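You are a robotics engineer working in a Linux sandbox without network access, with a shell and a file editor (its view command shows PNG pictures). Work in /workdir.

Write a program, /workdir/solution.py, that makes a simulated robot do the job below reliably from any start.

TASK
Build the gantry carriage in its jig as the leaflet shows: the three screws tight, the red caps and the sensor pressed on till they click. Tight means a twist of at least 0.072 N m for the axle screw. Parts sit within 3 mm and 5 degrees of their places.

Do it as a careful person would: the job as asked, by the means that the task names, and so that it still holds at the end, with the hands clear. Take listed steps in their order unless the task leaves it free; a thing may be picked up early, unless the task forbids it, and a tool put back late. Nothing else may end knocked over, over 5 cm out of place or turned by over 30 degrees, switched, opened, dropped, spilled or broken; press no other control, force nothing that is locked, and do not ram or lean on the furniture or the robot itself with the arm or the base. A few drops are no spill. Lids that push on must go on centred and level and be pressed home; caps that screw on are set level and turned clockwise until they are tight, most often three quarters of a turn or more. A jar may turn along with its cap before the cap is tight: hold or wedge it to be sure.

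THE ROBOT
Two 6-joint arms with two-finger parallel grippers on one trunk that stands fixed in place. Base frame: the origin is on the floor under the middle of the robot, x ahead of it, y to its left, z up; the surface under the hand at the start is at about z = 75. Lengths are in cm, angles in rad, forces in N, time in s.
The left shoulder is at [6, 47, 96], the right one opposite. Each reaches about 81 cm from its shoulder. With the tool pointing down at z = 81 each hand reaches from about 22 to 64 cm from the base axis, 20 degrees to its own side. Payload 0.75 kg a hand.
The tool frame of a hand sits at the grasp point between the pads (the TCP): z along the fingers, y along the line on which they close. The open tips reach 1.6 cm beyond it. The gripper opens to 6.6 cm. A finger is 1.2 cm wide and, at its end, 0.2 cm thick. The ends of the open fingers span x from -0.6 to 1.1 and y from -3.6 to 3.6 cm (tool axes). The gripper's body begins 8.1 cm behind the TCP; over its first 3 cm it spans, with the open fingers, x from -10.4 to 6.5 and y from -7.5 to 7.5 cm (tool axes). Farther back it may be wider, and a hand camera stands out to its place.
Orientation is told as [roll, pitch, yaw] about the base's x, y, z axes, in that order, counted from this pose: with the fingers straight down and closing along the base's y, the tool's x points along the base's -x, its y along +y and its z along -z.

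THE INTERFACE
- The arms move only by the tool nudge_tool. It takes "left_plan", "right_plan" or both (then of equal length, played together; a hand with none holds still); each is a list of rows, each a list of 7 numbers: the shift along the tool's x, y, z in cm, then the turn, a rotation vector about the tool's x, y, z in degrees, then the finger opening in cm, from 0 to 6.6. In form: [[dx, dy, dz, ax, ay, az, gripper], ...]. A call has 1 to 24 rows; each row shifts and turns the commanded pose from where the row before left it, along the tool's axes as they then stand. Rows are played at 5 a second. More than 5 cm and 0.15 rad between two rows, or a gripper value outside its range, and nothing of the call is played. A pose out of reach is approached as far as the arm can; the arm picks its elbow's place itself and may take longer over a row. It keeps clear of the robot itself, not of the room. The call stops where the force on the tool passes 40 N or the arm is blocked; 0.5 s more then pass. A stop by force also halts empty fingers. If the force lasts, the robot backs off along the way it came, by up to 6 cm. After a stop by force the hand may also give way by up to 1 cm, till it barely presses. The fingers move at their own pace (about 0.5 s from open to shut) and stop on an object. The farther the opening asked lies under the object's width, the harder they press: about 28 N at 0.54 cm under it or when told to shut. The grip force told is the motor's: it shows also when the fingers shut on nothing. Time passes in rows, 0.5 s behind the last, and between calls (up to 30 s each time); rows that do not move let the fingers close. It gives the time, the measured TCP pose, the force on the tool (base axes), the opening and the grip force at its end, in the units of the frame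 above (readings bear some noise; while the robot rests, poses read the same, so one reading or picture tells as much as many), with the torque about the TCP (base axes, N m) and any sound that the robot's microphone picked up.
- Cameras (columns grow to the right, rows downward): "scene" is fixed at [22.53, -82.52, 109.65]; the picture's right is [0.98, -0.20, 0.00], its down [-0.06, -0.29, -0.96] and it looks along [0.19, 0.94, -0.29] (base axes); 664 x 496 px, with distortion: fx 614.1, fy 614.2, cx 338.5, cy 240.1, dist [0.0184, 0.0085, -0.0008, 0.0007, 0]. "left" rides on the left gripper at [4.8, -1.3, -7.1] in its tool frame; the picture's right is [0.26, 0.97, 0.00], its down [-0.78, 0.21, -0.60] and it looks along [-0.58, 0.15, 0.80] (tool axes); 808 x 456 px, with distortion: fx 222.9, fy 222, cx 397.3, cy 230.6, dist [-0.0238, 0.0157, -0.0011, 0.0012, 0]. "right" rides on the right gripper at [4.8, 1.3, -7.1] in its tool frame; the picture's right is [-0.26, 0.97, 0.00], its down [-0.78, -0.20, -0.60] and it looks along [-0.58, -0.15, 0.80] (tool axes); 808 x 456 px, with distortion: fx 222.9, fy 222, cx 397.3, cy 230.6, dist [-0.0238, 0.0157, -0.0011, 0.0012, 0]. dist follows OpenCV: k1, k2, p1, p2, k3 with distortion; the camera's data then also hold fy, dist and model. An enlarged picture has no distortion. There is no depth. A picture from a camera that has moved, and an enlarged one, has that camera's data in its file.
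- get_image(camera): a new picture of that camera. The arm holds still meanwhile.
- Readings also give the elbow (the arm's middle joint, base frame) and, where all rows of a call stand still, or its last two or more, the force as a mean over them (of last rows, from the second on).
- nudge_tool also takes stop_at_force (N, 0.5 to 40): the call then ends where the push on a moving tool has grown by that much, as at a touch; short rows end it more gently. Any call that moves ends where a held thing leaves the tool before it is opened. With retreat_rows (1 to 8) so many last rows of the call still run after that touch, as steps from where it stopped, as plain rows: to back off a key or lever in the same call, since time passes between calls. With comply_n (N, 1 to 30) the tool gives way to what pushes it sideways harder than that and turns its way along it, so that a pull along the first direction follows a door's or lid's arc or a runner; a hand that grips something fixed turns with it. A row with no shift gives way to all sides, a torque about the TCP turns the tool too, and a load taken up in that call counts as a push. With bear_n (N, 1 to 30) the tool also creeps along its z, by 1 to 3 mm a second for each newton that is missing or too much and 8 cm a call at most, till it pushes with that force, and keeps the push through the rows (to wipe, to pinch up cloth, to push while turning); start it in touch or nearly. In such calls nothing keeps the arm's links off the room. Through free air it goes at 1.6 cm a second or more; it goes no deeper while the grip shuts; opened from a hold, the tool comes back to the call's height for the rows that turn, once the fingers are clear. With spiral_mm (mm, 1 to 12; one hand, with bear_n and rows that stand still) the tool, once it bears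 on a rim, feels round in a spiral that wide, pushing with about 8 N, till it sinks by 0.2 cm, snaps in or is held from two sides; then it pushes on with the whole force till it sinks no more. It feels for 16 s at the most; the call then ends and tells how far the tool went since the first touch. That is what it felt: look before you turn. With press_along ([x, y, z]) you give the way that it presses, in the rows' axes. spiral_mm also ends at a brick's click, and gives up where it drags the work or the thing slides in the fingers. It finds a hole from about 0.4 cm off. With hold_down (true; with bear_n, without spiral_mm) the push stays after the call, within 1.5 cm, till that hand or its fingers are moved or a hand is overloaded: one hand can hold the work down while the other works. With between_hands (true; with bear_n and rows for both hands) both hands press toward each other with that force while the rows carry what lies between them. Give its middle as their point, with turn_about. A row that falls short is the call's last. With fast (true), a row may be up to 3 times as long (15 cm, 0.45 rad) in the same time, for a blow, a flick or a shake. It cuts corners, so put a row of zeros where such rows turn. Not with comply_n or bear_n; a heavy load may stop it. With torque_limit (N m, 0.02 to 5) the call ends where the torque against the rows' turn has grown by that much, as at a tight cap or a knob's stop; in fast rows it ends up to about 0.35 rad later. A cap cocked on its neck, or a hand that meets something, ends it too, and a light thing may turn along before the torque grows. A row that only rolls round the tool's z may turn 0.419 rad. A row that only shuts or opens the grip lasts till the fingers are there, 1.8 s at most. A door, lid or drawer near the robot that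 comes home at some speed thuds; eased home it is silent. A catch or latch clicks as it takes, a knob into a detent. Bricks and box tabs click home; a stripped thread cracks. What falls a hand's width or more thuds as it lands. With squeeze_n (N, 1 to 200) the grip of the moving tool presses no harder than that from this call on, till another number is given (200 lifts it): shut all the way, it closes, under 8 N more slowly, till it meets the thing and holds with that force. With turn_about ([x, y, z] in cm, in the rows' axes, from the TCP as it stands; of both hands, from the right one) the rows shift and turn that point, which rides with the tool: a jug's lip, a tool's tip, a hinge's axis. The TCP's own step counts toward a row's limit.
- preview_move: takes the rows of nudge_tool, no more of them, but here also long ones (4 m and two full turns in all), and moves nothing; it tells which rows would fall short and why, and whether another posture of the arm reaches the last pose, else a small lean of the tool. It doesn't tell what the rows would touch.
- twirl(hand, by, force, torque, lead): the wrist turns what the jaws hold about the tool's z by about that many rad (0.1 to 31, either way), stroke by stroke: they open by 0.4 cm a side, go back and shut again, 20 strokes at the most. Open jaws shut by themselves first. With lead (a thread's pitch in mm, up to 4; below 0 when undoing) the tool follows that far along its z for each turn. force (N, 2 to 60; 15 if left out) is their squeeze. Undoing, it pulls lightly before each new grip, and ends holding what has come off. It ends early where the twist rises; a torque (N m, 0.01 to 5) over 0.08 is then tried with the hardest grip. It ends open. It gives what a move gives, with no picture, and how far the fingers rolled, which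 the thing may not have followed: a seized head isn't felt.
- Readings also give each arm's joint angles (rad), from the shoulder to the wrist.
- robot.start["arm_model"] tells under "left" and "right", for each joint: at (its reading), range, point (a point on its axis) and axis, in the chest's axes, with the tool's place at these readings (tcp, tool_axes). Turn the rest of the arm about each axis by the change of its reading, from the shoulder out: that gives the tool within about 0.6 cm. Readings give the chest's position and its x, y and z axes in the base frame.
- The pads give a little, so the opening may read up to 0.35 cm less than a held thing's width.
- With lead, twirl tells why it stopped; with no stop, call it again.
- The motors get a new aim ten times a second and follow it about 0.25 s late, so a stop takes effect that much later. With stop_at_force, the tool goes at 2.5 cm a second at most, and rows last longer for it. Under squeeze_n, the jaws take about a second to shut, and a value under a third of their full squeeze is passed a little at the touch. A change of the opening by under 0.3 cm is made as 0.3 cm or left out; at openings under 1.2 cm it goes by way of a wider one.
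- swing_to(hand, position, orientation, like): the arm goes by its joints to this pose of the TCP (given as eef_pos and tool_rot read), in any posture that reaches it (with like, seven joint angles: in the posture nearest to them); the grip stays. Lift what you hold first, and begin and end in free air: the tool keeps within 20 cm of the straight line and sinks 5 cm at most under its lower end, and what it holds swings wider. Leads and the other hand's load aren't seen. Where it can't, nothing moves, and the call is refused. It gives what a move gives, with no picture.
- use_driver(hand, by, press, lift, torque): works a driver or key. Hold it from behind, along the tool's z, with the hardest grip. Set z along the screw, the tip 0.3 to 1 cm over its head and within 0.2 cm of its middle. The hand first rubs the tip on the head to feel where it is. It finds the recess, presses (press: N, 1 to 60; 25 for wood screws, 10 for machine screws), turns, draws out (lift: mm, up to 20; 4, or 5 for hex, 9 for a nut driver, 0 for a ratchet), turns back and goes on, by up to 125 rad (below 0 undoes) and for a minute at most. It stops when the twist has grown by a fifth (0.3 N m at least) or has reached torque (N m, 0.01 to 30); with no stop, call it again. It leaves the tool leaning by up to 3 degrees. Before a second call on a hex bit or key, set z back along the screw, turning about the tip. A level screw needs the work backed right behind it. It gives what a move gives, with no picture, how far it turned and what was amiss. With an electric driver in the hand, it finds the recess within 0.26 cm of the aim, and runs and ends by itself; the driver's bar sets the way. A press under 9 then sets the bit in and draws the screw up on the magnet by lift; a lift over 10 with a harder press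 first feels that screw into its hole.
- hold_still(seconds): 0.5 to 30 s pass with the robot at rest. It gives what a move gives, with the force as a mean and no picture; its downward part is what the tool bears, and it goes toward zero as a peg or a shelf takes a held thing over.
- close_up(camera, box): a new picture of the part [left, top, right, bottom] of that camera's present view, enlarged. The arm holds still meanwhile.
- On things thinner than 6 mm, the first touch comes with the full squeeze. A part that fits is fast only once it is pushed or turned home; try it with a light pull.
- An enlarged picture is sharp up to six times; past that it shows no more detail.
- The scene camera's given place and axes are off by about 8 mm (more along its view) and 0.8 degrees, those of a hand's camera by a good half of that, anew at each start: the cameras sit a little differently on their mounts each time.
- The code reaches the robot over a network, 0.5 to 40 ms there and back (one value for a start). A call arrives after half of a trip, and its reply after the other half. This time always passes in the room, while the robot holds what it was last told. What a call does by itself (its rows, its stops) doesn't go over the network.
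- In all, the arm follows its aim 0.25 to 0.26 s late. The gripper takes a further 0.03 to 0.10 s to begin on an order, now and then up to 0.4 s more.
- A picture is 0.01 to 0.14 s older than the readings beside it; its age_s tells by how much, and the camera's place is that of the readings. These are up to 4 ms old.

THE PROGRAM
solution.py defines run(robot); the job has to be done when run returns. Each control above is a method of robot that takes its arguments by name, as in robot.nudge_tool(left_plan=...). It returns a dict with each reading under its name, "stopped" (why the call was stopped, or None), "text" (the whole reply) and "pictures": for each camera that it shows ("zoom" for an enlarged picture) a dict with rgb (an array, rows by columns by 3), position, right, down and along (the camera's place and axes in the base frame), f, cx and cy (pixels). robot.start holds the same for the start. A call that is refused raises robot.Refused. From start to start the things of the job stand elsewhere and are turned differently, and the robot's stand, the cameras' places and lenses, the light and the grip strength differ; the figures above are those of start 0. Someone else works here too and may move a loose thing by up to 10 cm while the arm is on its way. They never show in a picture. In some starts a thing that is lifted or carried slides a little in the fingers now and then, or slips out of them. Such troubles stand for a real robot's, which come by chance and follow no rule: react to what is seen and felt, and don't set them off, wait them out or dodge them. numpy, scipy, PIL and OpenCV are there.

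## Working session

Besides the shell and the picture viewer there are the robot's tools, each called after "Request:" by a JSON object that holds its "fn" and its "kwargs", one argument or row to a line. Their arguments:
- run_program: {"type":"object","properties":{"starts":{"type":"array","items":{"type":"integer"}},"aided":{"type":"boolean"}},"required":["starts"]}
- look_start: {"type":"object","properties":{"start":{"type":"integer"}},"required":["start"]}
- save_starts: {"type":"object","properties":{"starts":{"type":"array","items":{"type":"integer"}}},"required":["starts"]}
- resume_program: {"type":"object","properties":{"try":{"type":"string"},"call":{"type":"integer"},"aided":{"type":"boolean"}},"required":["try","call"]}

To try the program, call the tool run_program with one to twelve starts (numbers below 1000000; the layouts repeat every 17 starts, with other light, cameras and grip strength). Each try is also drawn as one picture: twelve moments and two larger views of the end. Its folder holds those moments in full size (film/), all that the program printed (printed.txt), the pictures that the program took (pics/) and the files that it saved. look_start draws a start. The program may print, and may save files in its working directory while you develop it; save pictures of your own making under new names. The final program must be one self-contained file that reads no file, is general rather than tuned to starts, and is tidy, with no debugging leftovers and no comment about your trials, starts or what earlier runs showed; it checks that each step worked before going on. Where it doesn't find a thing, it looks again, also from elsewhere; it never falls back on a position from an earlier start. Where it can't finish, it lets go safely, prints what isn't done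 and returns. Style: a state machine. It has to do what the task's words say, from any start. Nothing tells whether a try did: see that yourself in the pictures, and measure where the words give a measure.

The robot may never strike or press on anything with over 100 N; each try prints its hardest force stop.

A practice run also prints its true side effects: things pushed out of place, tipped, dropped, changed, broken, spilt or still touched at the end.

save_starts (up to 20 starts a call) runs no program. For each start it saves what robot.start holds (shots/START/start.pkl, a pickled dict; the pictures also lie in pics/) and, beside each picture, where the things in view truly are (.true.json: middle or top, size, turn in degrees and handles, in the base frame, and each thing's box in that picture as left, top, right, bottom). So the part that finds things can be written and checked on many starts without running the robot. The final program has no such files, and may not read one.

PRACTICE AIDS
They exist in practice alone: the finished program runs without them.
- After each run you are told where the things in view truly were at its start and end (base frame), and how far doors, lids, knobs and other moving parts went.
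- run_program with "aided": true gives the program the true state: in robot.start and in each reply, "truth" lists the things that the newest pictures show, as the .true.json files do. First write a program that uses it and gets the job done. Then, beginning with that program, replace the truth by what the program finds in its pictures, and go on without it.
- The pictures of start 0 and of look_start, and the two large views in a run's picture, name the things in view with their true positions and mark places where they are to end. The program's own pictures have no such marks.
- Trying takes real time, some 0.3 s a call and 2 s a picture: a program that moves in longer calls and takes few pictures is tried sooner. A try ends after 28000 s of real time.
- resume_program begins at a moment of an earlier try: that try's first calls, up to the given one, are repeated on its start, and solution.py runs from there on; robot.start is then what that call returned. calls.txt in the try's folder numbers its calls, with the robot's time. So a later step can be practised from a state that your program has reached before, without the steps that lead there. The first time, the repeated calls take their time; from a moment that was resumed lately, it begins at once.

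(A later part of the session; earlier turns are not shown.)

```bash
cd /workdir/dev; sed -n 420,720p src/90_assembly.py
```

```text
        """Puts the held part in its place, aiming anew whenever it is held up."""
        hand, kind, lead_in = self.hand, self.part.kind, self.step.lead_in
        place = invert(self.support[1]) @ self.move.target
        self.travel(hand, hand.arm.solve(lifted(self.move.target @ invert(self.in_hand), lead_in + 1.5)))
        hand.heard_click = False
        for attempt in range(12):
            self.sight_held()
            tool = shift(spiral(attempt - 2) / 2) @ self.sight_support() @ place @ invert(self.in_hand)
            if attempt and not self.has_room(lifted(tool, 0.4)):
                raise Trouble(f'the {kind.name} has turned too far in the fingers')
            if self.feel_in(tool):
                print('    attempts', attempt + 1, 'stays above', -10 * hand.miss(tool, origin(self.in_hand))[5])  # DEV
                if kind.clicks:
                    hand.push_home((7, 11, 15))
                self.let_go()
                self.part.pose, self.part.fitted = self.move.target, True
                hand.rise(lead_in + 1.5)
                return State.PRESS if kind.clicks and not hand.heard_click else State.INSPECT
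            hand.rise(hand.miss(tool, origin(self.in_hand))[5] + lead_in + 0.8)
            hand.rest()
        raise Trouble(f'the {kind.name} does not go on')

    def press(self):
        """Presses the part home from above, harder and harder until it clicks."""
        kind = self.part.kind
        hand, opening, grasp = pressing_grasp(self.hands, Relief(self.bench, self.part), kind, self.part.pose)
        self.hand, hand.grip, hand.heard_click = hand, opening, False
        place = invert(self.support[1]) @ self.part.pose @ grasp
        self.travel(hand, hand.arm.solve(lifted(self.part.pose @ grasp, self.step.lead_in + 1.5)))
        tool = self.sight_support() @ place
        hand.settle(lifted(tool, self.step.lead_in + 0.2), across=0.08, height=0.15)
        hand.step_towards(lifted(tool, self.step.lead_in / 2), push=0)
        hand.step_towards(tool, push=2)
        hand.push_home((10, 15, 20, 24, 28) if kind.clicks else (4, 8))
        hand.rise(self.step.lead_in + 1.5)
        hand.grip = 3.5
        return State.INSPECT

    def inspect(self):
        """Sees that the part sits in its place."""
        hand, kind = self.hand, self.part.kind
        hand.rest()
        support = self.sight_support()
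        seat = support @ self.step.place
        picture = hand.zoom(apply(seat, kind.middle + 1.5 * (kind.shape.points - kind.middle)))
        if kind is SCREW:
            self.plate = support
            return State.STEP_DONE if self.sight_screw(picture, picture.screens()).score > 0.55 else State.LOOK_AGAIN
        match = picture.best_match(kind.shape, lifted(seat, np.array([0, 0.5])), spread((1, 1, 5), (0.1, 0.1, 0.5)),
                                   screens=picture.screens(), reach=14)
        print('    inspected %.2f' % match.score, 10 * origin(invert(seat) @ match.pose), np.degrees(to_twist(invert(seat) @ match.pose)[:3]), hand.heard_click)  # DEV
        if kind.clicks and hand.heard_click:
            return State.STEP_DONE
        height = origin(invert(seat) @ match.pose)[2]
        if match.score < 0.4 or height < -0.7:
            return State.LOOK_AGAIN
        flush = height < (0.2 if kind.clicks else 0.4)
        return State.STEP_DONE if flush and self.visits[State.PRESS] >= 2 * kind.clicks else State.PRESS

    def look_again(self):
        """Looks from elsewhere for a part that does not show in its place, and in the end gives it up."""
        hand, middle, looks = self.hand, self.part.middle, self.visits[State.LOOK_AGAIN] % len(JIG_VIEWS)
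        if not looks:
            self.bench.parts.remove(self.part)
            raise Trouble(f'the {self.part.kind.name} is not in its place')
        self.travel(hand, overlooking(hand, middle, middle[2] + 6, JIG_VIEWS[looks - 1]))
        return State.INSPECT

    def lay_plate(self):
        """Lays the held plate on the posts."""
        hand, seat = self.hand, self.posts @ self.step.place
        self.travel(hand, hand.arm.solve(lifted(seat @ invert(self.in_hand), 1.5)))
        self.sight_held()
        tool, point = seat @ invert(self.in_hand), origin(self.in_hand)
        hand.settle(lifted(tool, 0.3), point, across=0.05, height=0.15, tries=6)
        hand.step_towards(lifted(tool, -0.05), point, push=1)
        hand.settle(tool, point, across=0.04, height=0.2, tries=4, push=1)
        print('    laid', 10 * hand.miss(tool, point)[3:], np.degrees(hand.miss(tool, point)[:3]))  # DEV
        if abs(hand.miss(tool, point)[5]) > 0.4:
            raise Trouble('the plate does not come to lie on the posts')
        self.let_go()
        self.part.pose, self.part.fitted = self.move.target, True
        hand.rise(HOVER)
        return State.INSPECT_PLATE

    def inspect_plate(self):
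        """Sees that the holes of the plate lie over the posts."""
        seat, holes = self.posts @ self.step.place, np.c_[POSTS, np.zeros(3)]
        self.plate = self.sight(self.look_over_posts(), PLATE_SHAPE, seat)
        offset = from_twist(to_twist(invert(seat) @ self.plate) * [0, 0, 1, 1, 1, 0])
        self.part.pose = self.bench.jig @ self.step.place @ offset
        worst = norm(apply(offset, holes) - holes, axis=1).max()
        print('    worst hole %.2f' % worst)  # DEV
        return State.SHIFT_PLATE if worst > 0.09 + 0.025 * self.visits[State.SHIFT_PLATE] else State.STEP_DONE

    def shift_plate(self):
        """Takes the plate up once more, to lay it better."""
        hand, tool = self.hand, self.plate @ self.move.grasp.pose
        hand.settle(lifted(tool, 1.3), across=0.15, height=0.3, tries=3)
        hand.settle(tool, across=0.08, height=0.15, push=0)
        self.grip_part(self.plate)
        self.part.fitted = False
        hand.rise(1.0)
        return State.LAY_PLATE

    def take_driver(self):
        """Grips the electric driver from the side."""
        hand, grasp = self.hands[1], DRIVER.grasps[0]
        self.hand, hand.grip = hand, Hand.OPEN
        home, tries = self.bench.jig @ STAND_PLACE @ DRIVER_PLACE, self.visits[State.TAKE_DRIVER] - 1
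        self.travel(hand, hand.arm.solve(home @ shift([-7, 1.5 * np.sin(2.4 * tries), tries % 3]) @ grasp.pose))
        home = self.sight_standing_driver()
        self.part = Part(DRIVER, home, fitted=True)
        self.move = Move(hand, self.part, grasp, home, home, Purpose.RELAY, 0.0)
        hand.follow(hand.arm.solve(home @ shift(np.outer((-7, -5, -3, -1.5, 0), (1, 0, 0))) @ grasp.pose))
        hand.settle(home @ grasp.pose, across=0.1, height=0.2)
        self.grip_part(home)
        hand.payload, self.move.source = DRIVER_WEIGHT, hand.pose @ self.in_hand
        self.bench.parts.append(self.part)
        return State.LIFT_DRIVER

    def lift_driver(self):
        """Lifts the driver out of its stand and notes where it stood. One that binds is set back and gripped anew."""
        hand, tool = self.hand, self.move.source @ invert(self.in_hand)
        for goal in lifted(tool, np.linspace(0, STAND_TOP + 1, 5)):
            if hand.miss(goal, TIP)[5] > 0.7:
                hand.follow(hand.arm.solve(lifted(goal, np.array([-hand.miss(goal, TIP)[5] / 2, 0]))), push=0)
                print('      lifted', 10 * hand.miss(goal, TIP)[3:], np.degrees(hand.miss(goal, TIP)[:3]), hand.force)  # DEV
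                if hand.miss(goal, TIP)[5] > 0.9:
                    self.lower_driver(tool)
                    return State.TAKE_DRIVER
        hand.rest()
        self.sight_held_driver()
        self.move.source = tool @ self.in_hand
        hand.follow([hand.arm.solve(shift(-7 * self.move.source[:3, 0]) @ hand.pose)])
        return State.STEP_DONE

    def aim_driver(self):
        """Brings the tip of the driver over the head of the screw."""
        hand, head = self.hand, self.step.place @ shift(SCREW_LENGTH * UP)
        attitude, _ = driver_over(hand, Relief(self.bench, self.part), origin(self.support[1] @ head) - UP)
        self.travel(hand, hand.arm.solve(lifted(attitude, HOVER) @ invert(self.in_hand)))
        self.plate = self.sight(self.sight_held_driver(), *self.support)
        tool = moved_to(attitude, origin(self.plate @ head) + 1.2 * UP) @ invert(self.in_hand)
        hand.settle(tool, origin(self.in_hand), across=0.15, height=0.25, tries=3)
        hand.rest()
        picture = hand.zoom(apply(self.plate @ head, lathe([(1.2, -1), (1.2, 4)])))
        driver, sigma = picture.tool @ self.in_hand, spread((0.3, 0.3, 0.2), 0.03)
        driver = picture.match(DRIVER_SHAPE, driver, sigma, reach=8, pivot=lifted(driver, 10)).pose
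        print('    tip', 10 * (origin(driver) - origin(picture.tool @ self.in_hand)))  # DEV
        self.in_hand = invert(picture.tool) @ driver
        screw = self.sight_screw(picture, [(DRIVER_SHAPE, driver, 0.05)])
        aim = apply(screw.pose, SCREW_LENGTH * UP) if screw.score > 0.6 else origin(self.plate @ head)
        self.move.target = moved_to(attitude, aim + 0.6 * spiral(self.visits[State.DRIVE] - 1))
        return State.DRIVE

    def drive(self):
        """Presses the driver, which starts under pressure, into the head and follows it down until the clutch clicks.

        A click that comes before the screw has gone its whole way counts only when it is heard a second time.
        """
        hand, tip, tool = self.hand, origin(self.in_hand), self.move.target @ invert(self.in_hand)
        hand.settle(lifted(tool, 0.35), tip, across=0.07, height=0.15)
        SCENE(self, 'a', self.move.target)  # DEV
        for height in (-0.05, -0.2):
            hand.step_towards(lifted(tool, height), tip, push=0)
        SCENE(self, 'b', self.move.target)  # DEV
        hand.heard_click = False
        for push in np.minimum(np.arange(4, 50, 2), 14):
            hand.step_towards(lifted(tool, -hand.miss(tool, tip)[5] - 0.15), tip, push=push)
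            if hand.heard_click:
                break
        SCENE(self, 'c', self.move.target)  # DEV
        print('    ends at %.2f' % -hand.miss(tool, tip)[5], hand.heard_click)  # DEV
        run_down = hand.miss(tool, tip)[5] > SCREW_TRAVEL + 0.15
        self.draw_bit()
        SCENE(self, 'd', self.move.target)  # DEV
        if not hand.heard_click:
            raise Trouble('the clutch does not click')
        return State.STEP_DONE if run_down or self.visits[State.DRIVE] > 1 else State.AIM_DRIVER

    def hook(self):
        """Draws a part into the open with the driver's tip. One that does not show where it should is sought anew."""
        hand, move, part = self.hand, self.hooking, self.hooking.part
        first, last = move.source @ move.grasp.pose, move.target @ move.grasp.pose
        self.travel(hand, hand.arm.solve(lifted(first, HOVER) @ invert(self.in_hand)))
        self.sight_held_driver()
        if part in self.bench.parts and self.bench.confirm(hand, part):
            way = np.array([first @ from_twist(twist) for twist in np.linspace(0, to_twist(invert(first) @ last), 20)])
            tools = shift(part.middle - apply(move.source, part.kind.middle)) @ way @ invert(self.in_hand)
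            hand.settle(lifted(tools[0], 1.5), origin(self.in_hand), across=0.1, height=0.2)
            SCENE(self, 'h', part.pose)  # DEV
            hand.settle(tools[0], origin(self.in_hand), across=0.2, height=0.1, push=0)
            hand.follow(hand.arm.solve(tools[1:]), push=0)
            print('    hooked', 10 * hand.miss(tools[-1], origin(self.in_hand))[3:], hand.force)  # DEV
            part.pose = shift(origin(last - first)) @ part.pose
            hand.rise(HOVER)
            hand.rest()
            self.bench.confirm(hand, part)
        return State.STEP_DONE

    def return_driver(self):
        """Feels the driver back into its hole in the stand, lets go and sees that it stands."""
        hand, home = self.hand, self.move.source
        over = lifted(home, STAND_TOP + 1)
        if norm((origin(hand.pose @ self.in_hand) - origin(over))[:2]) > 3:
            self.travel(hand, hand.arm.solve(over @ shift([-7, 0, 0]) @ invert(self.in_hand)))
            hand.follow(hand.arm.solve(over @ shift(np.outer((-4, -2, 0), (1, 0, 0))) @ invert(self.in_hand)))
        else:
            hand.rise(origin(over - hand.pose @ self.in_hand)[2])
        for attempt in range(12):
            hand.rest()
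            self.sight_held_driver()
            tip, tool = origin(self.in_hand), shift(3 * spiral(attempt)) @ home @ invert(self.in_hand)
            hand.settle(lifted(tool, STAND_TOP), tip, across=0.1, height=0.2, tries=4)
            SCENE(self, 'r', lifted(home, STAND_TOP))  # DEV
            for height in STAND_TOP - np.array([0.8, 1.6]):
                hand.step_towards(lifted(tool, height), tip, push=0)
            if -hand.miss(tool, tip)[5] < STAND_TOP - 1.1:
                break
            hand.rise(1.2)
        else:
            raise Trouble('the driver does not go into its stand')
        self.lower_driver(tool)
        self.sight_standing_driver()
        return State.STEP_DONE

    def step_done(self):
        self.steps.pop(0)
        self.visits.clear()
        return State.NEXT_STEP

    def recover(self):
        """Frees the hand after trouble, so that the step can be taken up again."""
        hand, move, bench = self.hand, self.move, self.bench
        if bench is None:
            return State.PREPARE
        if self.step.kind is DRIVER:
            return State.RECOVER_DRIVER
        if self.holds_part():
            self.doubt_part(1)
            hand.rise(1.0)
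            move.target = move.source
            if self.part.kind is SCREW and not move.grasp.rough and self.visits[State.RECOVER] % 2 == 0:
                move.target = toppling(bench, move)
            return State.SET_DOWN
        lost = self.in_hand is not None
        if lost and move.purpose is Purpose.FIT and norm(origin(hand.pose @ self.in_hand - move.target)[:2]) < 1.5:
            move.part.pose, move.part.fitted = move.target, True  # it may have dropped into its place
        elif move:
            self.doubt_part(0 if lost else 0.8)
        self.in_hand = None
        if not isinstance(self.trouble, NoWay):
            hand.set_fingers(min(max(hand.grip, hand.opening + GAP), Hand.OPEN))
            hand.anchor()
            hand.rise(HOVER)
            hand.rest()
            bench.scan(hand)
        if move and move.part.fitted and move.part in bench.parts:
            return State.INSPECT_PLATE if move.part.kind is PLATE else State.INSPECT
        return State.NEXT_STEP

    def recover_driver(self):
        """Frees the driver after trouble. One that is no longer in the hand is sought in its stand."""
        if self.holds_part():
            self.draw_bit()
            return State.LIFT_DRIVER if self.step is TAKING_DRIVER else State.NEXT_STEP
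        if self.steps[0] is not TAKING_DRIVER:
            self.steps.insert(0, TAKING_DRIVER)
        if self.move:
            self.release_driver()
        return State.NEXT_STEP

    def finish(self):
        """Puts back what is still held and takes the hands away."""
        hand = self.hand
        if self.holds_part() and self.part.kind is DRIVER:
            with suppress(Trouble):
                self.return_driver()
        if self.holds_part():
            tool = self.move.source @ self.move.grasp.pose
            with suppress(Trouble):
                self.travel(hand, hand.arm.solve(lifted(tool, 1.5)))
            self.put_down(lifted(hand.pose, hand.miss(tool, TIP)[5]))
        if hand.opening < 1.2:
            hand.set_fingers(1.6)
        for hand in self.hands if self.bench else ():
            with suppress(Trouble):
                hand.rise(HOVER)
                self.go(hand, parked(hand))
        return State.DONE


def run(robot):
    assembly = Assembly(robot)
    while assembly.state is not State.DONE:
        assembly.advance()
    left = [step.name for step in assembly.steps]
    print('Not done: ' + '; '.join(left) if left else 'The carriage is built.')
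```

```bash
cd /workdir/dev; cat src/25_kinds.py src/40_hand.py
```

```text
# ------------------------------------------------------------------------------------------ parts

@dataclass
class Grasp:
    """A pose of the tool in a part's frame, the part's width there and what speaks against it.

    A rough grasp does not hold the part in a known way, and serves only to carry it elsewhere.
    """
    pose: np.ndarray
    width: float
    cost: float
    rough: bool = False

    def holds(self, opening):
        return (0.12 if self.rough else self.width - 0.45) < opening < self.width + 0.2


def pinches(centre, width, reach, pitches, yaws=(0,), offsets=(0,)):
    """Grasps whose fingertips go so far beyond a point of the part, from several directions (degrees)."""
    return [Grasp(shift(centre) @ pointing(deg(yaw), deg(pitch)) @ shift([offset, 0, reach] - TIP), width, abs(offset))
            for yaw, pitch, offset in itertools.product(yaws, pitches, offsets)]


@dataclass(eq=False)
class Kind:
    """A sort of part. Its frame lies in the middle of its underside, as it sits in the carriage."""
    name: str
    shape: Shape
    colour: str
    folds: int  # how often it looks the same in a turn about its axis
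    grasps: list
    tips: tuple = (0,)  # the ways it is found lying, in degrees about its y axis
    rests: tuple = (0,)  # the ways it may be set down; from nearly upright it rights itself
    close_shape: Shape = None  # what shows of it from close by, off the mat
    clicks: bool = False
    least_score: float = 0.62  # how well a picture must match for it to count as found

    def __post_init__(self):
        self.close_shape = self.close_shape or self.shape
        self.symmetries = turn(2, np.arange(self.folds) * 2 * np.pi / self.folds)
        self.middle = self.shape.points[:, 2].max() / 2 * UP
        self.radius = norm(self.shape.points - self.middle, axis=1).max()

    def lying(self, place, yaw, tip):
        """Its pose with the middle over a place on the bench."""
        pose = turn(1, deg(tip)) @ shift(-self.middle)
        return shift(place - apply(pose, self.shape.points)[:, 2].min() * UP) @ turn(2, yaw) @ pose

    def settled(self, pose, level):
        """How it comes to lie on the bench from about this pose."""
        tip = min(self.tips, key=lambda tip: abs(deg(tip) - angle_between(pose[:3, 2], UP)))
        yaw = heading(pose[:3, 2]) if tip else heading(pose[:3, 1]) - np.pi / 2
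        return self.lying(np.r_[apply(pose, self.middle)[:2], level], yaw, tip)

    def guesses(self, place, yaw):
        """The ways it may lie at a place, of which the first has this yaw."""
        turns = {SCREW: 12, SENSOR: 20}.get(self) or {ROUND: 1, 6: 3}.get(self.folds, 8)
        yaws = yaw + np.arange(turns) * 2 * np.pi / turns / (6 if self.folds == 6 else 1)
        return [self.lying(place, yaw, tip) for yaw in yaws for tip in self.tips]


ROUND = 24
LEANS = range(-45, 46, 5)
ROUND_SPACER = Kind('round spacer', ROUND_SPACER_SHAPE, 'grey', ROUND, pinches((0, 0, 0.62), 1.6, 0.27, LEANS),
                    close_shape=tube(ROUND_SPACER_SHAPE, 0.52))
HEX_SPACER = Kind('hexagon spacer', HEX_SPACER_SHAPE, 'yellow', 6, pinches((0, 0, 0.62), 1.7, 0.27, LEANS),
                  close_shape=tube(HEX_SPACER_SHAPE, 0.52, 6))
WHEEL = Kind('guide wheel', WHEEL_SHAPE, 'grey', ROUND, pinches((0, 0, 0.6), 3.9, 0.32, LEANS),
             close_shape=tube(WHEEL_SHAPE, 0.52, outlines=BEARING))
PLATE = Kind('tool plate', PLATE_SHAPE, 'grey', 1, pinches((0.2, 0, 1.65), 3.6, 0.6, LEANS, (0, 180))
             + pinches((0.2, 0, 1.65), 2.4, 0.6, LEANS, (90, 270)))
SCREW = Kind('axle screw', SCREW_SHAPE, 'grey', ROUND,
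             pinches((0, 0, 1.34), 0.9, 0.22, range(-110, 111, 5), offsets=(-0.16, 0, 0.16)),
             tips=(78, 115), rests=(78,))
IDLER = Kind('belt idler', IDLER_SHAPE, 'blue', ROUND, pinches((0, 0, 0.9), 2.4, 0.4, LEANS),
             close_shape=tube(IDLER_SHAPE, 0.42))
CAP = Kind('idler cap', CAP_SHAPE, 'red', ROUND, pinches((0, 0, 0.7), 1.4, 0.3, LEANS), clicks=True)
SENSOR = Kind('home sensor', SENSOR_SHAPE, 'black', 2, pinches((0, 0, 1.2), 2.8, 0.35, range(-120, 121, 10))
              + [Grasp(shift([0, y, 1.1]) @ turn(1, deg(side)) @ grasp.pose, 2.2, 0.5) for y in (-0.85, 0.85)
                 for side in (-90, 90) for grasp in pinches((0, 0, 0), 2.2, 0.3, LEANS, (90, 270))],
              tips=(90, 0), rests=(90, 0, 20), clicks=True, least_score=0.45)
# The driver is held from the side with the camera on top, which lets the right hand reach every screw and see the tip.
DRIVER_GRIP, DRIVER_WEIGHT = 16.3, 3.0
DRIVER = Kind('electric driver', DRIVER_SHAPE, 'orange', 1,
              [Grasp(shift([0.6, 0, DRIVER_GRIP]) @ pointing(0, np.pi / 2) @ turn(2, np.pi) @ shift(-TIP), 4.2, 0.0)])
KINDS = (ROUND_SPACER, HEX_SPACER, WHEEL, PLATE, SCREW, IDLER, CAP, SENSOR)


@dataclass(eq=False)
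class Part:
    kind: Kind
    pose: np.ndarray
    fitted: bool = False
    credit: float = 1.0  # how sure it is that there is such a part
    failed_grasps: list = field(default_factory=list)  # tool poses

    @property
    def middle(self):
        return apply(self.pose, self.kind.middle)


# ------------------------------------------------------------------------------------------ hands

class Friction:
    """Learns where each joint comes to rest beside its aim: a drift, a sag and a dead band that grows with load."""
    SCATTER = 1e-3 * np.array([2.5, 3, 4.5, 3, 4, 4])

    def __init__(self):
        self.state = 1e-3 * np.array([np.zeros(6), [0, 2.4, 2.5, 5, 6, 0], [4.5, 1, 3.5, 2, 3, 5],
                                      [0, 1.7, 1.7, 0, 0, 0]]).T
        self.variance = np.tile(1e-6 * np.diag([6, 0.4, 3, 0.15]), (6, 1, 1))

    @staticmethod
    def causes(load, direction):
        return np.c_[np.ones(6), load, -direction, -direction * abs(load)]

    def offset(self, load, direction):
        return (self.state * self.causes(load, direction)).sum(1)

    def learn(self, load, direction, miss, travel):
        self.variance[:, 0, 0] += 2e-7 + 1e-5 * min(travel, 1)
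        for j, causes in enumerate(self.causes(load, direction)):
            if direction[j]:
                gain = self.variance[j] @ causes / (causes @ self.variance[j] @ causes + self.SCATTER[j] ** 2)
                self.state[j] += gain * np.clip(miss[j], -0.008, 0.008)
                self.variance[j] -= np.outer(gain, causes @ self.variance[j])


class Hand:
    """One arm with its gripper and camera. Its poses are true ones: the readings, corrected by a calibration."""
    OPEN = 6.6
    COMPLIANCE = 1 / np.array([80, 205, 270, 60, 70, 30])  # rad per N m
    # Joint offsets, sag of the joints per N m of load, and the twist of the camera on its mount.
    CALIBRATION_SPREAD = np.r_[np.full(6, deg(2.0)), [1e-5, 2e-3, 2e-3, 4e-3, 4e-3, 1e-5], spread(0.5, 0.4)]

    def __init__(self, robot, name):
        self.robot, self.name = robot, name
        self.side = 1 if name == 'left' else -1
        self.arm = Linkage(self.side)
        self.calibration = np.zeros(18)
        self.friction = Friction()
        self.lens = robot.start['pictures'][name]
        self.nominal_mount = from_twist(np.r_[Rotation.from_matrix(
            [[0.2557 * self.side, -0.7755, -0.5772], [0.9667, 0.2051 * self.side, 0.1527 * self.side],
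             [0.0, -0.5971, 0.8022]]).as_rotvec(), 4.8, -1.28 * self.side, -7.15])
        self.grip, self.aim, self.heard_click, self.payload = self.OPEN, None, False, 0.0
        self.read(robot.start)

    def read(self, reply):
        pose = shift(reply[self.name + '_eef_pos'])
        pose[:3, :3] = Rotation.from_euler('xyz', reply[self.name + '_tool_rot']).as_matrix()
        self.joints = self.arm.solve(pose @ pointing(0))
        self.opening = reply[self.name + '_width']
        self.force = np.array(reply.get(self.name + '_mean force', reply[self.name + '_contact_force']))
        self.heard_click |= any(sound in reply['text'] for sound in ('snap', 'click'))
        self.reply = reply

    def correction(self, joints, calibration=None):
        calibration = self.calibration if calibration is None else calibration
        return calibration[:6] + calibration[6:12] * self.arm.load(joints)

    def true_pose(self, joints):
        return self.arm.pose(joints + self.correction(joints))

    def mount(self, calibration=None):
        return self.nominal_mount @ from_twist((self.calibration if calibration is None else calibration)[12:])

    @property
    def posture(self):
        return self.joints + self.correction(self.joints)

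    @property
    def pose(self):
        return self.arm.pose(self.posture)

    def anchor(self, rise=0.0):
        """Gives the arm an absolute aim at its present place, so that later rows start from a known pose."""
        aim = self.arm.raised(self.resting_aim(), rise)
        pose = self.arm.pose(aim)
        angles = Rotation.from_matrix((pose @ pointing(0))[:3, :3]).as_euler('xyz')
        self.read(self.robot.swing_to(hand=self.name, position=origin(pose).tolist(), orientation=angles.tolist(),
                                      like=np.insert(aim, 2, 0).tolist()))
        self.aim = aim

    def play(self, aims, stride=4.0):
        """Sends the arm through these joint aims."""
        passed = [self.aim]
        for aim in aims:
            turns, shifts = norm(self.arm.steps(np.linspace(passed[-1], aim, 21)).reshape(-1, 2, 3), axis=2).T
            count = 1 + int(20 * max(turns.max() / 0.14, shifts.max() / stride))
            passed += list(np.linspace(passed[-1], aim, count + 1)[1:])
        rows = [[*step[3:].tolist(), *np.degrees(step[:3]).tolist(), float(self.grip)]
                for step in self.arm.steps(np.array(passed))]
        for first in range(0, len(rows), 24):
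            self.read(self.robot.nudge_tool(**{self.name + '_plan': rows[first:first + 24]}))
            if self.reply['stopped'] or 'out of reach' in self.reply['text']:
                reason, self.aim = self.reply['stopped'] or 'it fell short', self.joints
                self.anchor(0.5)
                raise Trouble(f'the {self.name} arm was stopped: {reason}')
        self.aim = passed[-1]

    def torques(self, joints, force):
        """What the joints need for a force at the fingertips."""
        return force @ self.arm.jacobian(joints, apply(self.arm.pose(joints), TIP))[3:] / 100

    def lead(self, joints, direction, force=0.0):
        """How far the joints must be aimed beyond their place to get there in this direction and exert a force."""
        return (self.COMPLIANCE * self.torques(joints, force + self.payload * UP)
                - self.friction.offset(self.arm.load(joints), direction))

    def follow(self, postures, push=None, stride=3.5):
        """Goes through true postures, leading each joint by its friction. In touch, give the downward push."""
        aims, first, last, direction = [], self.joints, self.joints, np.zeros(6)
        for posture in postures:
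            joints = posture - self.correction(posture - self.correction(posture))
            moves = abs(joints - last) > 2e-4
            direction = np.where(moves, np.sign(joints - last), direction)
            lead = self.lead(joints, direction, -(push or 0) * UP)
            if not aims and abs(joints - last).max() > 0.03:
                aims.append(last + lead)
            aims.append(joints + lead)
            last = np.where(moves, joints, last)
        self.play(aims, stride)
        if push is None:
            self.friction.learn(self.arm.load(joints), direction, self.joints - joints, norm(joints - first))

    def miss(self, goal, point):
        """The turn and the shift, in base axes, that take a point of the tool to where the goal pose has it."""
        pose = self.pose
        return np.r_[to_twist(goal @ invert(pose))[:3], apply(goal, point) - apply(pose, point)]

    def posture_near(self, goal, point):
        """A posture close to a nearby goal that leaves the sticky big joints alone where the wrist can do."""
        posture, tolerance = self.posture, spread(1.0, (0.04, 0.04, 0.1))
        slopes = self.arm.jacobian(posture, apply(self.pose, point)) / tolerance[:, None]
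        wanted = self.miss(goal, point) / tolerance
        options = []
        for big in itertools.product((False, True), repeat=3):
            used = np.array(big + (True,) * 3)
            change = np.zeros(6)
            change[used] = np.linalg.lstsq(slopes[:, used], wanted, rcond=None)[0]
            options.append((((slopes @ change - wanted) ** 2).sum() + np.dot(big, (0.3, 0.6, 0.4)), posture + change))
        return min(options, key=lambda option: option[0])[1]

    def step_towards(self, goal, point=TIP, push=None):
        self.follow([self.posture_near(goal, point)], push)
        print('      step', 10 * self.miss(goal, point)[3:], np.degrees(self.miss(goal, point)[:3]), push, self.force)  # DEV

    def wobble_towards(self, goal, point, radius, rows=12):
        """Goes to a nearby goal with the wrist circling, so that a part finds its way. Tells how far short it stays."""
        postures = np.linspace(self.posture, self.posture_near(goal, point), rows + 1)[1:]
        phases = np.arange(rows - 1) * 2 * np.pi / 5
        postures[:-1, 3:5] += np.c_[np.cos(phases) / np.sin(self.joints[4]), np.sin(phases)] * radius / self.arm.HAND
        self.follow(postures, push=0)
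        print('      wobble', 10 * self.miss(goal, point)[3:], np.degrees(self.miss(goal, point)[:3]), self.force)  # DEV
        return -self.miss(goal, point)[5]

    def settle(self, goal, point=TIP, across=0.04, height=0.1, tries=6, push=None):
        """Brings a point of the tool to where the goal pose has it, within these tolerances if it can."""
        beyond = np.zeros(3)
        for _ in range(tries):
            miss = self.miss(goal, point)
            astray = abs(miss) >= spread(1.2, (across, across, height))
            if not astray.any():
                return
            self.step_towards(shift(beyond) @ goal, point, push)
            if push is not None:  # friction is not learnt in touch, so aim further while the tool keeps falling short
                left = self.miss(goal, point)[3:]
                beyond = np.clip(beyond + 0.7 * left, -0.3, 0.3) * (astray[3:] & (left * miss[3:] > 0))

    def rise(self, height):
        self.follow([self.arm.raised(self.posture, part) for part in np.linspace(0, height, 5)[1:]], push=0)

    def sink(self, goal, point, beyond):
        """Lowers the tool gently towards a goal until it is held up or so far beyond. Tells how far short it stays."""
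        height, last = -self.miss(goal, point)[5], np.inf
        while -beyond < height < last - 0.06:
            self.step_towards(lifted(goal, height - 0.25), point, push=5)
            height, last = -self.miss(goal, point)[5], height
        return height

    def resting_aim(self):
        """The middle of each joint's dead band, where it does not creep."""
        return self.joints + self.lead(self.joints, np.zeros(6))

    def rest(self):
        self.play([self.resting_aim()])

    def bear(self, force, rows=1):
        """Pushes with the fingertips from where they are, building the force up over so many rows."""
        torque = self.torques(self.joints, force)
        direction = np.where(abs(torque) > 0.013 * norm(force) + 0.08, np.sign(torque), 0)
        self.play(np.linspace(self.aim, self.joints + self.lead(self.joints, direction, force), rows + 1)[1:])

    def push_home(self, pushes):
        """Pushes down harder and harder until a click is heard."""
        with suppress(Trouble):
            for push in pushes:
                if not self.heard_click:
                    self.bear(-push * UP, rows=3)
                    print('    push', push, self.force, self.heard_click)  # DEV
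        self.anchor()

    def set_fingers(self, opening):
        self.grip = opening
        self.play([self.aim])

    def look(self):
        return Picture(self, self.robot.get_image(camera=self.name)['pictures'][self.name])

    def zoom(self, points):
        """An enlarged picture that holds these points."""
        wide = Picture(self, self.lens)
        pixels = np.clip(wide.pixels(np.reshape(points, (-1, 3))), 0, wide.size)
        half = wide.size * np.clip((np.ptp(pixels, axis=0) / wide.size).max() / 2, 1 / 12, 1 / 2)
        middle = np.clip((pixels.min(0) + pixels.max(0)) / 2, half, wide.size - half)
        box = np.r_[middle - half, middle + half].round().astype(int).tolist()
        return Picture(self, self.robot.close_up(camera=self.name, box=box)['pictures']['zoom'])
```

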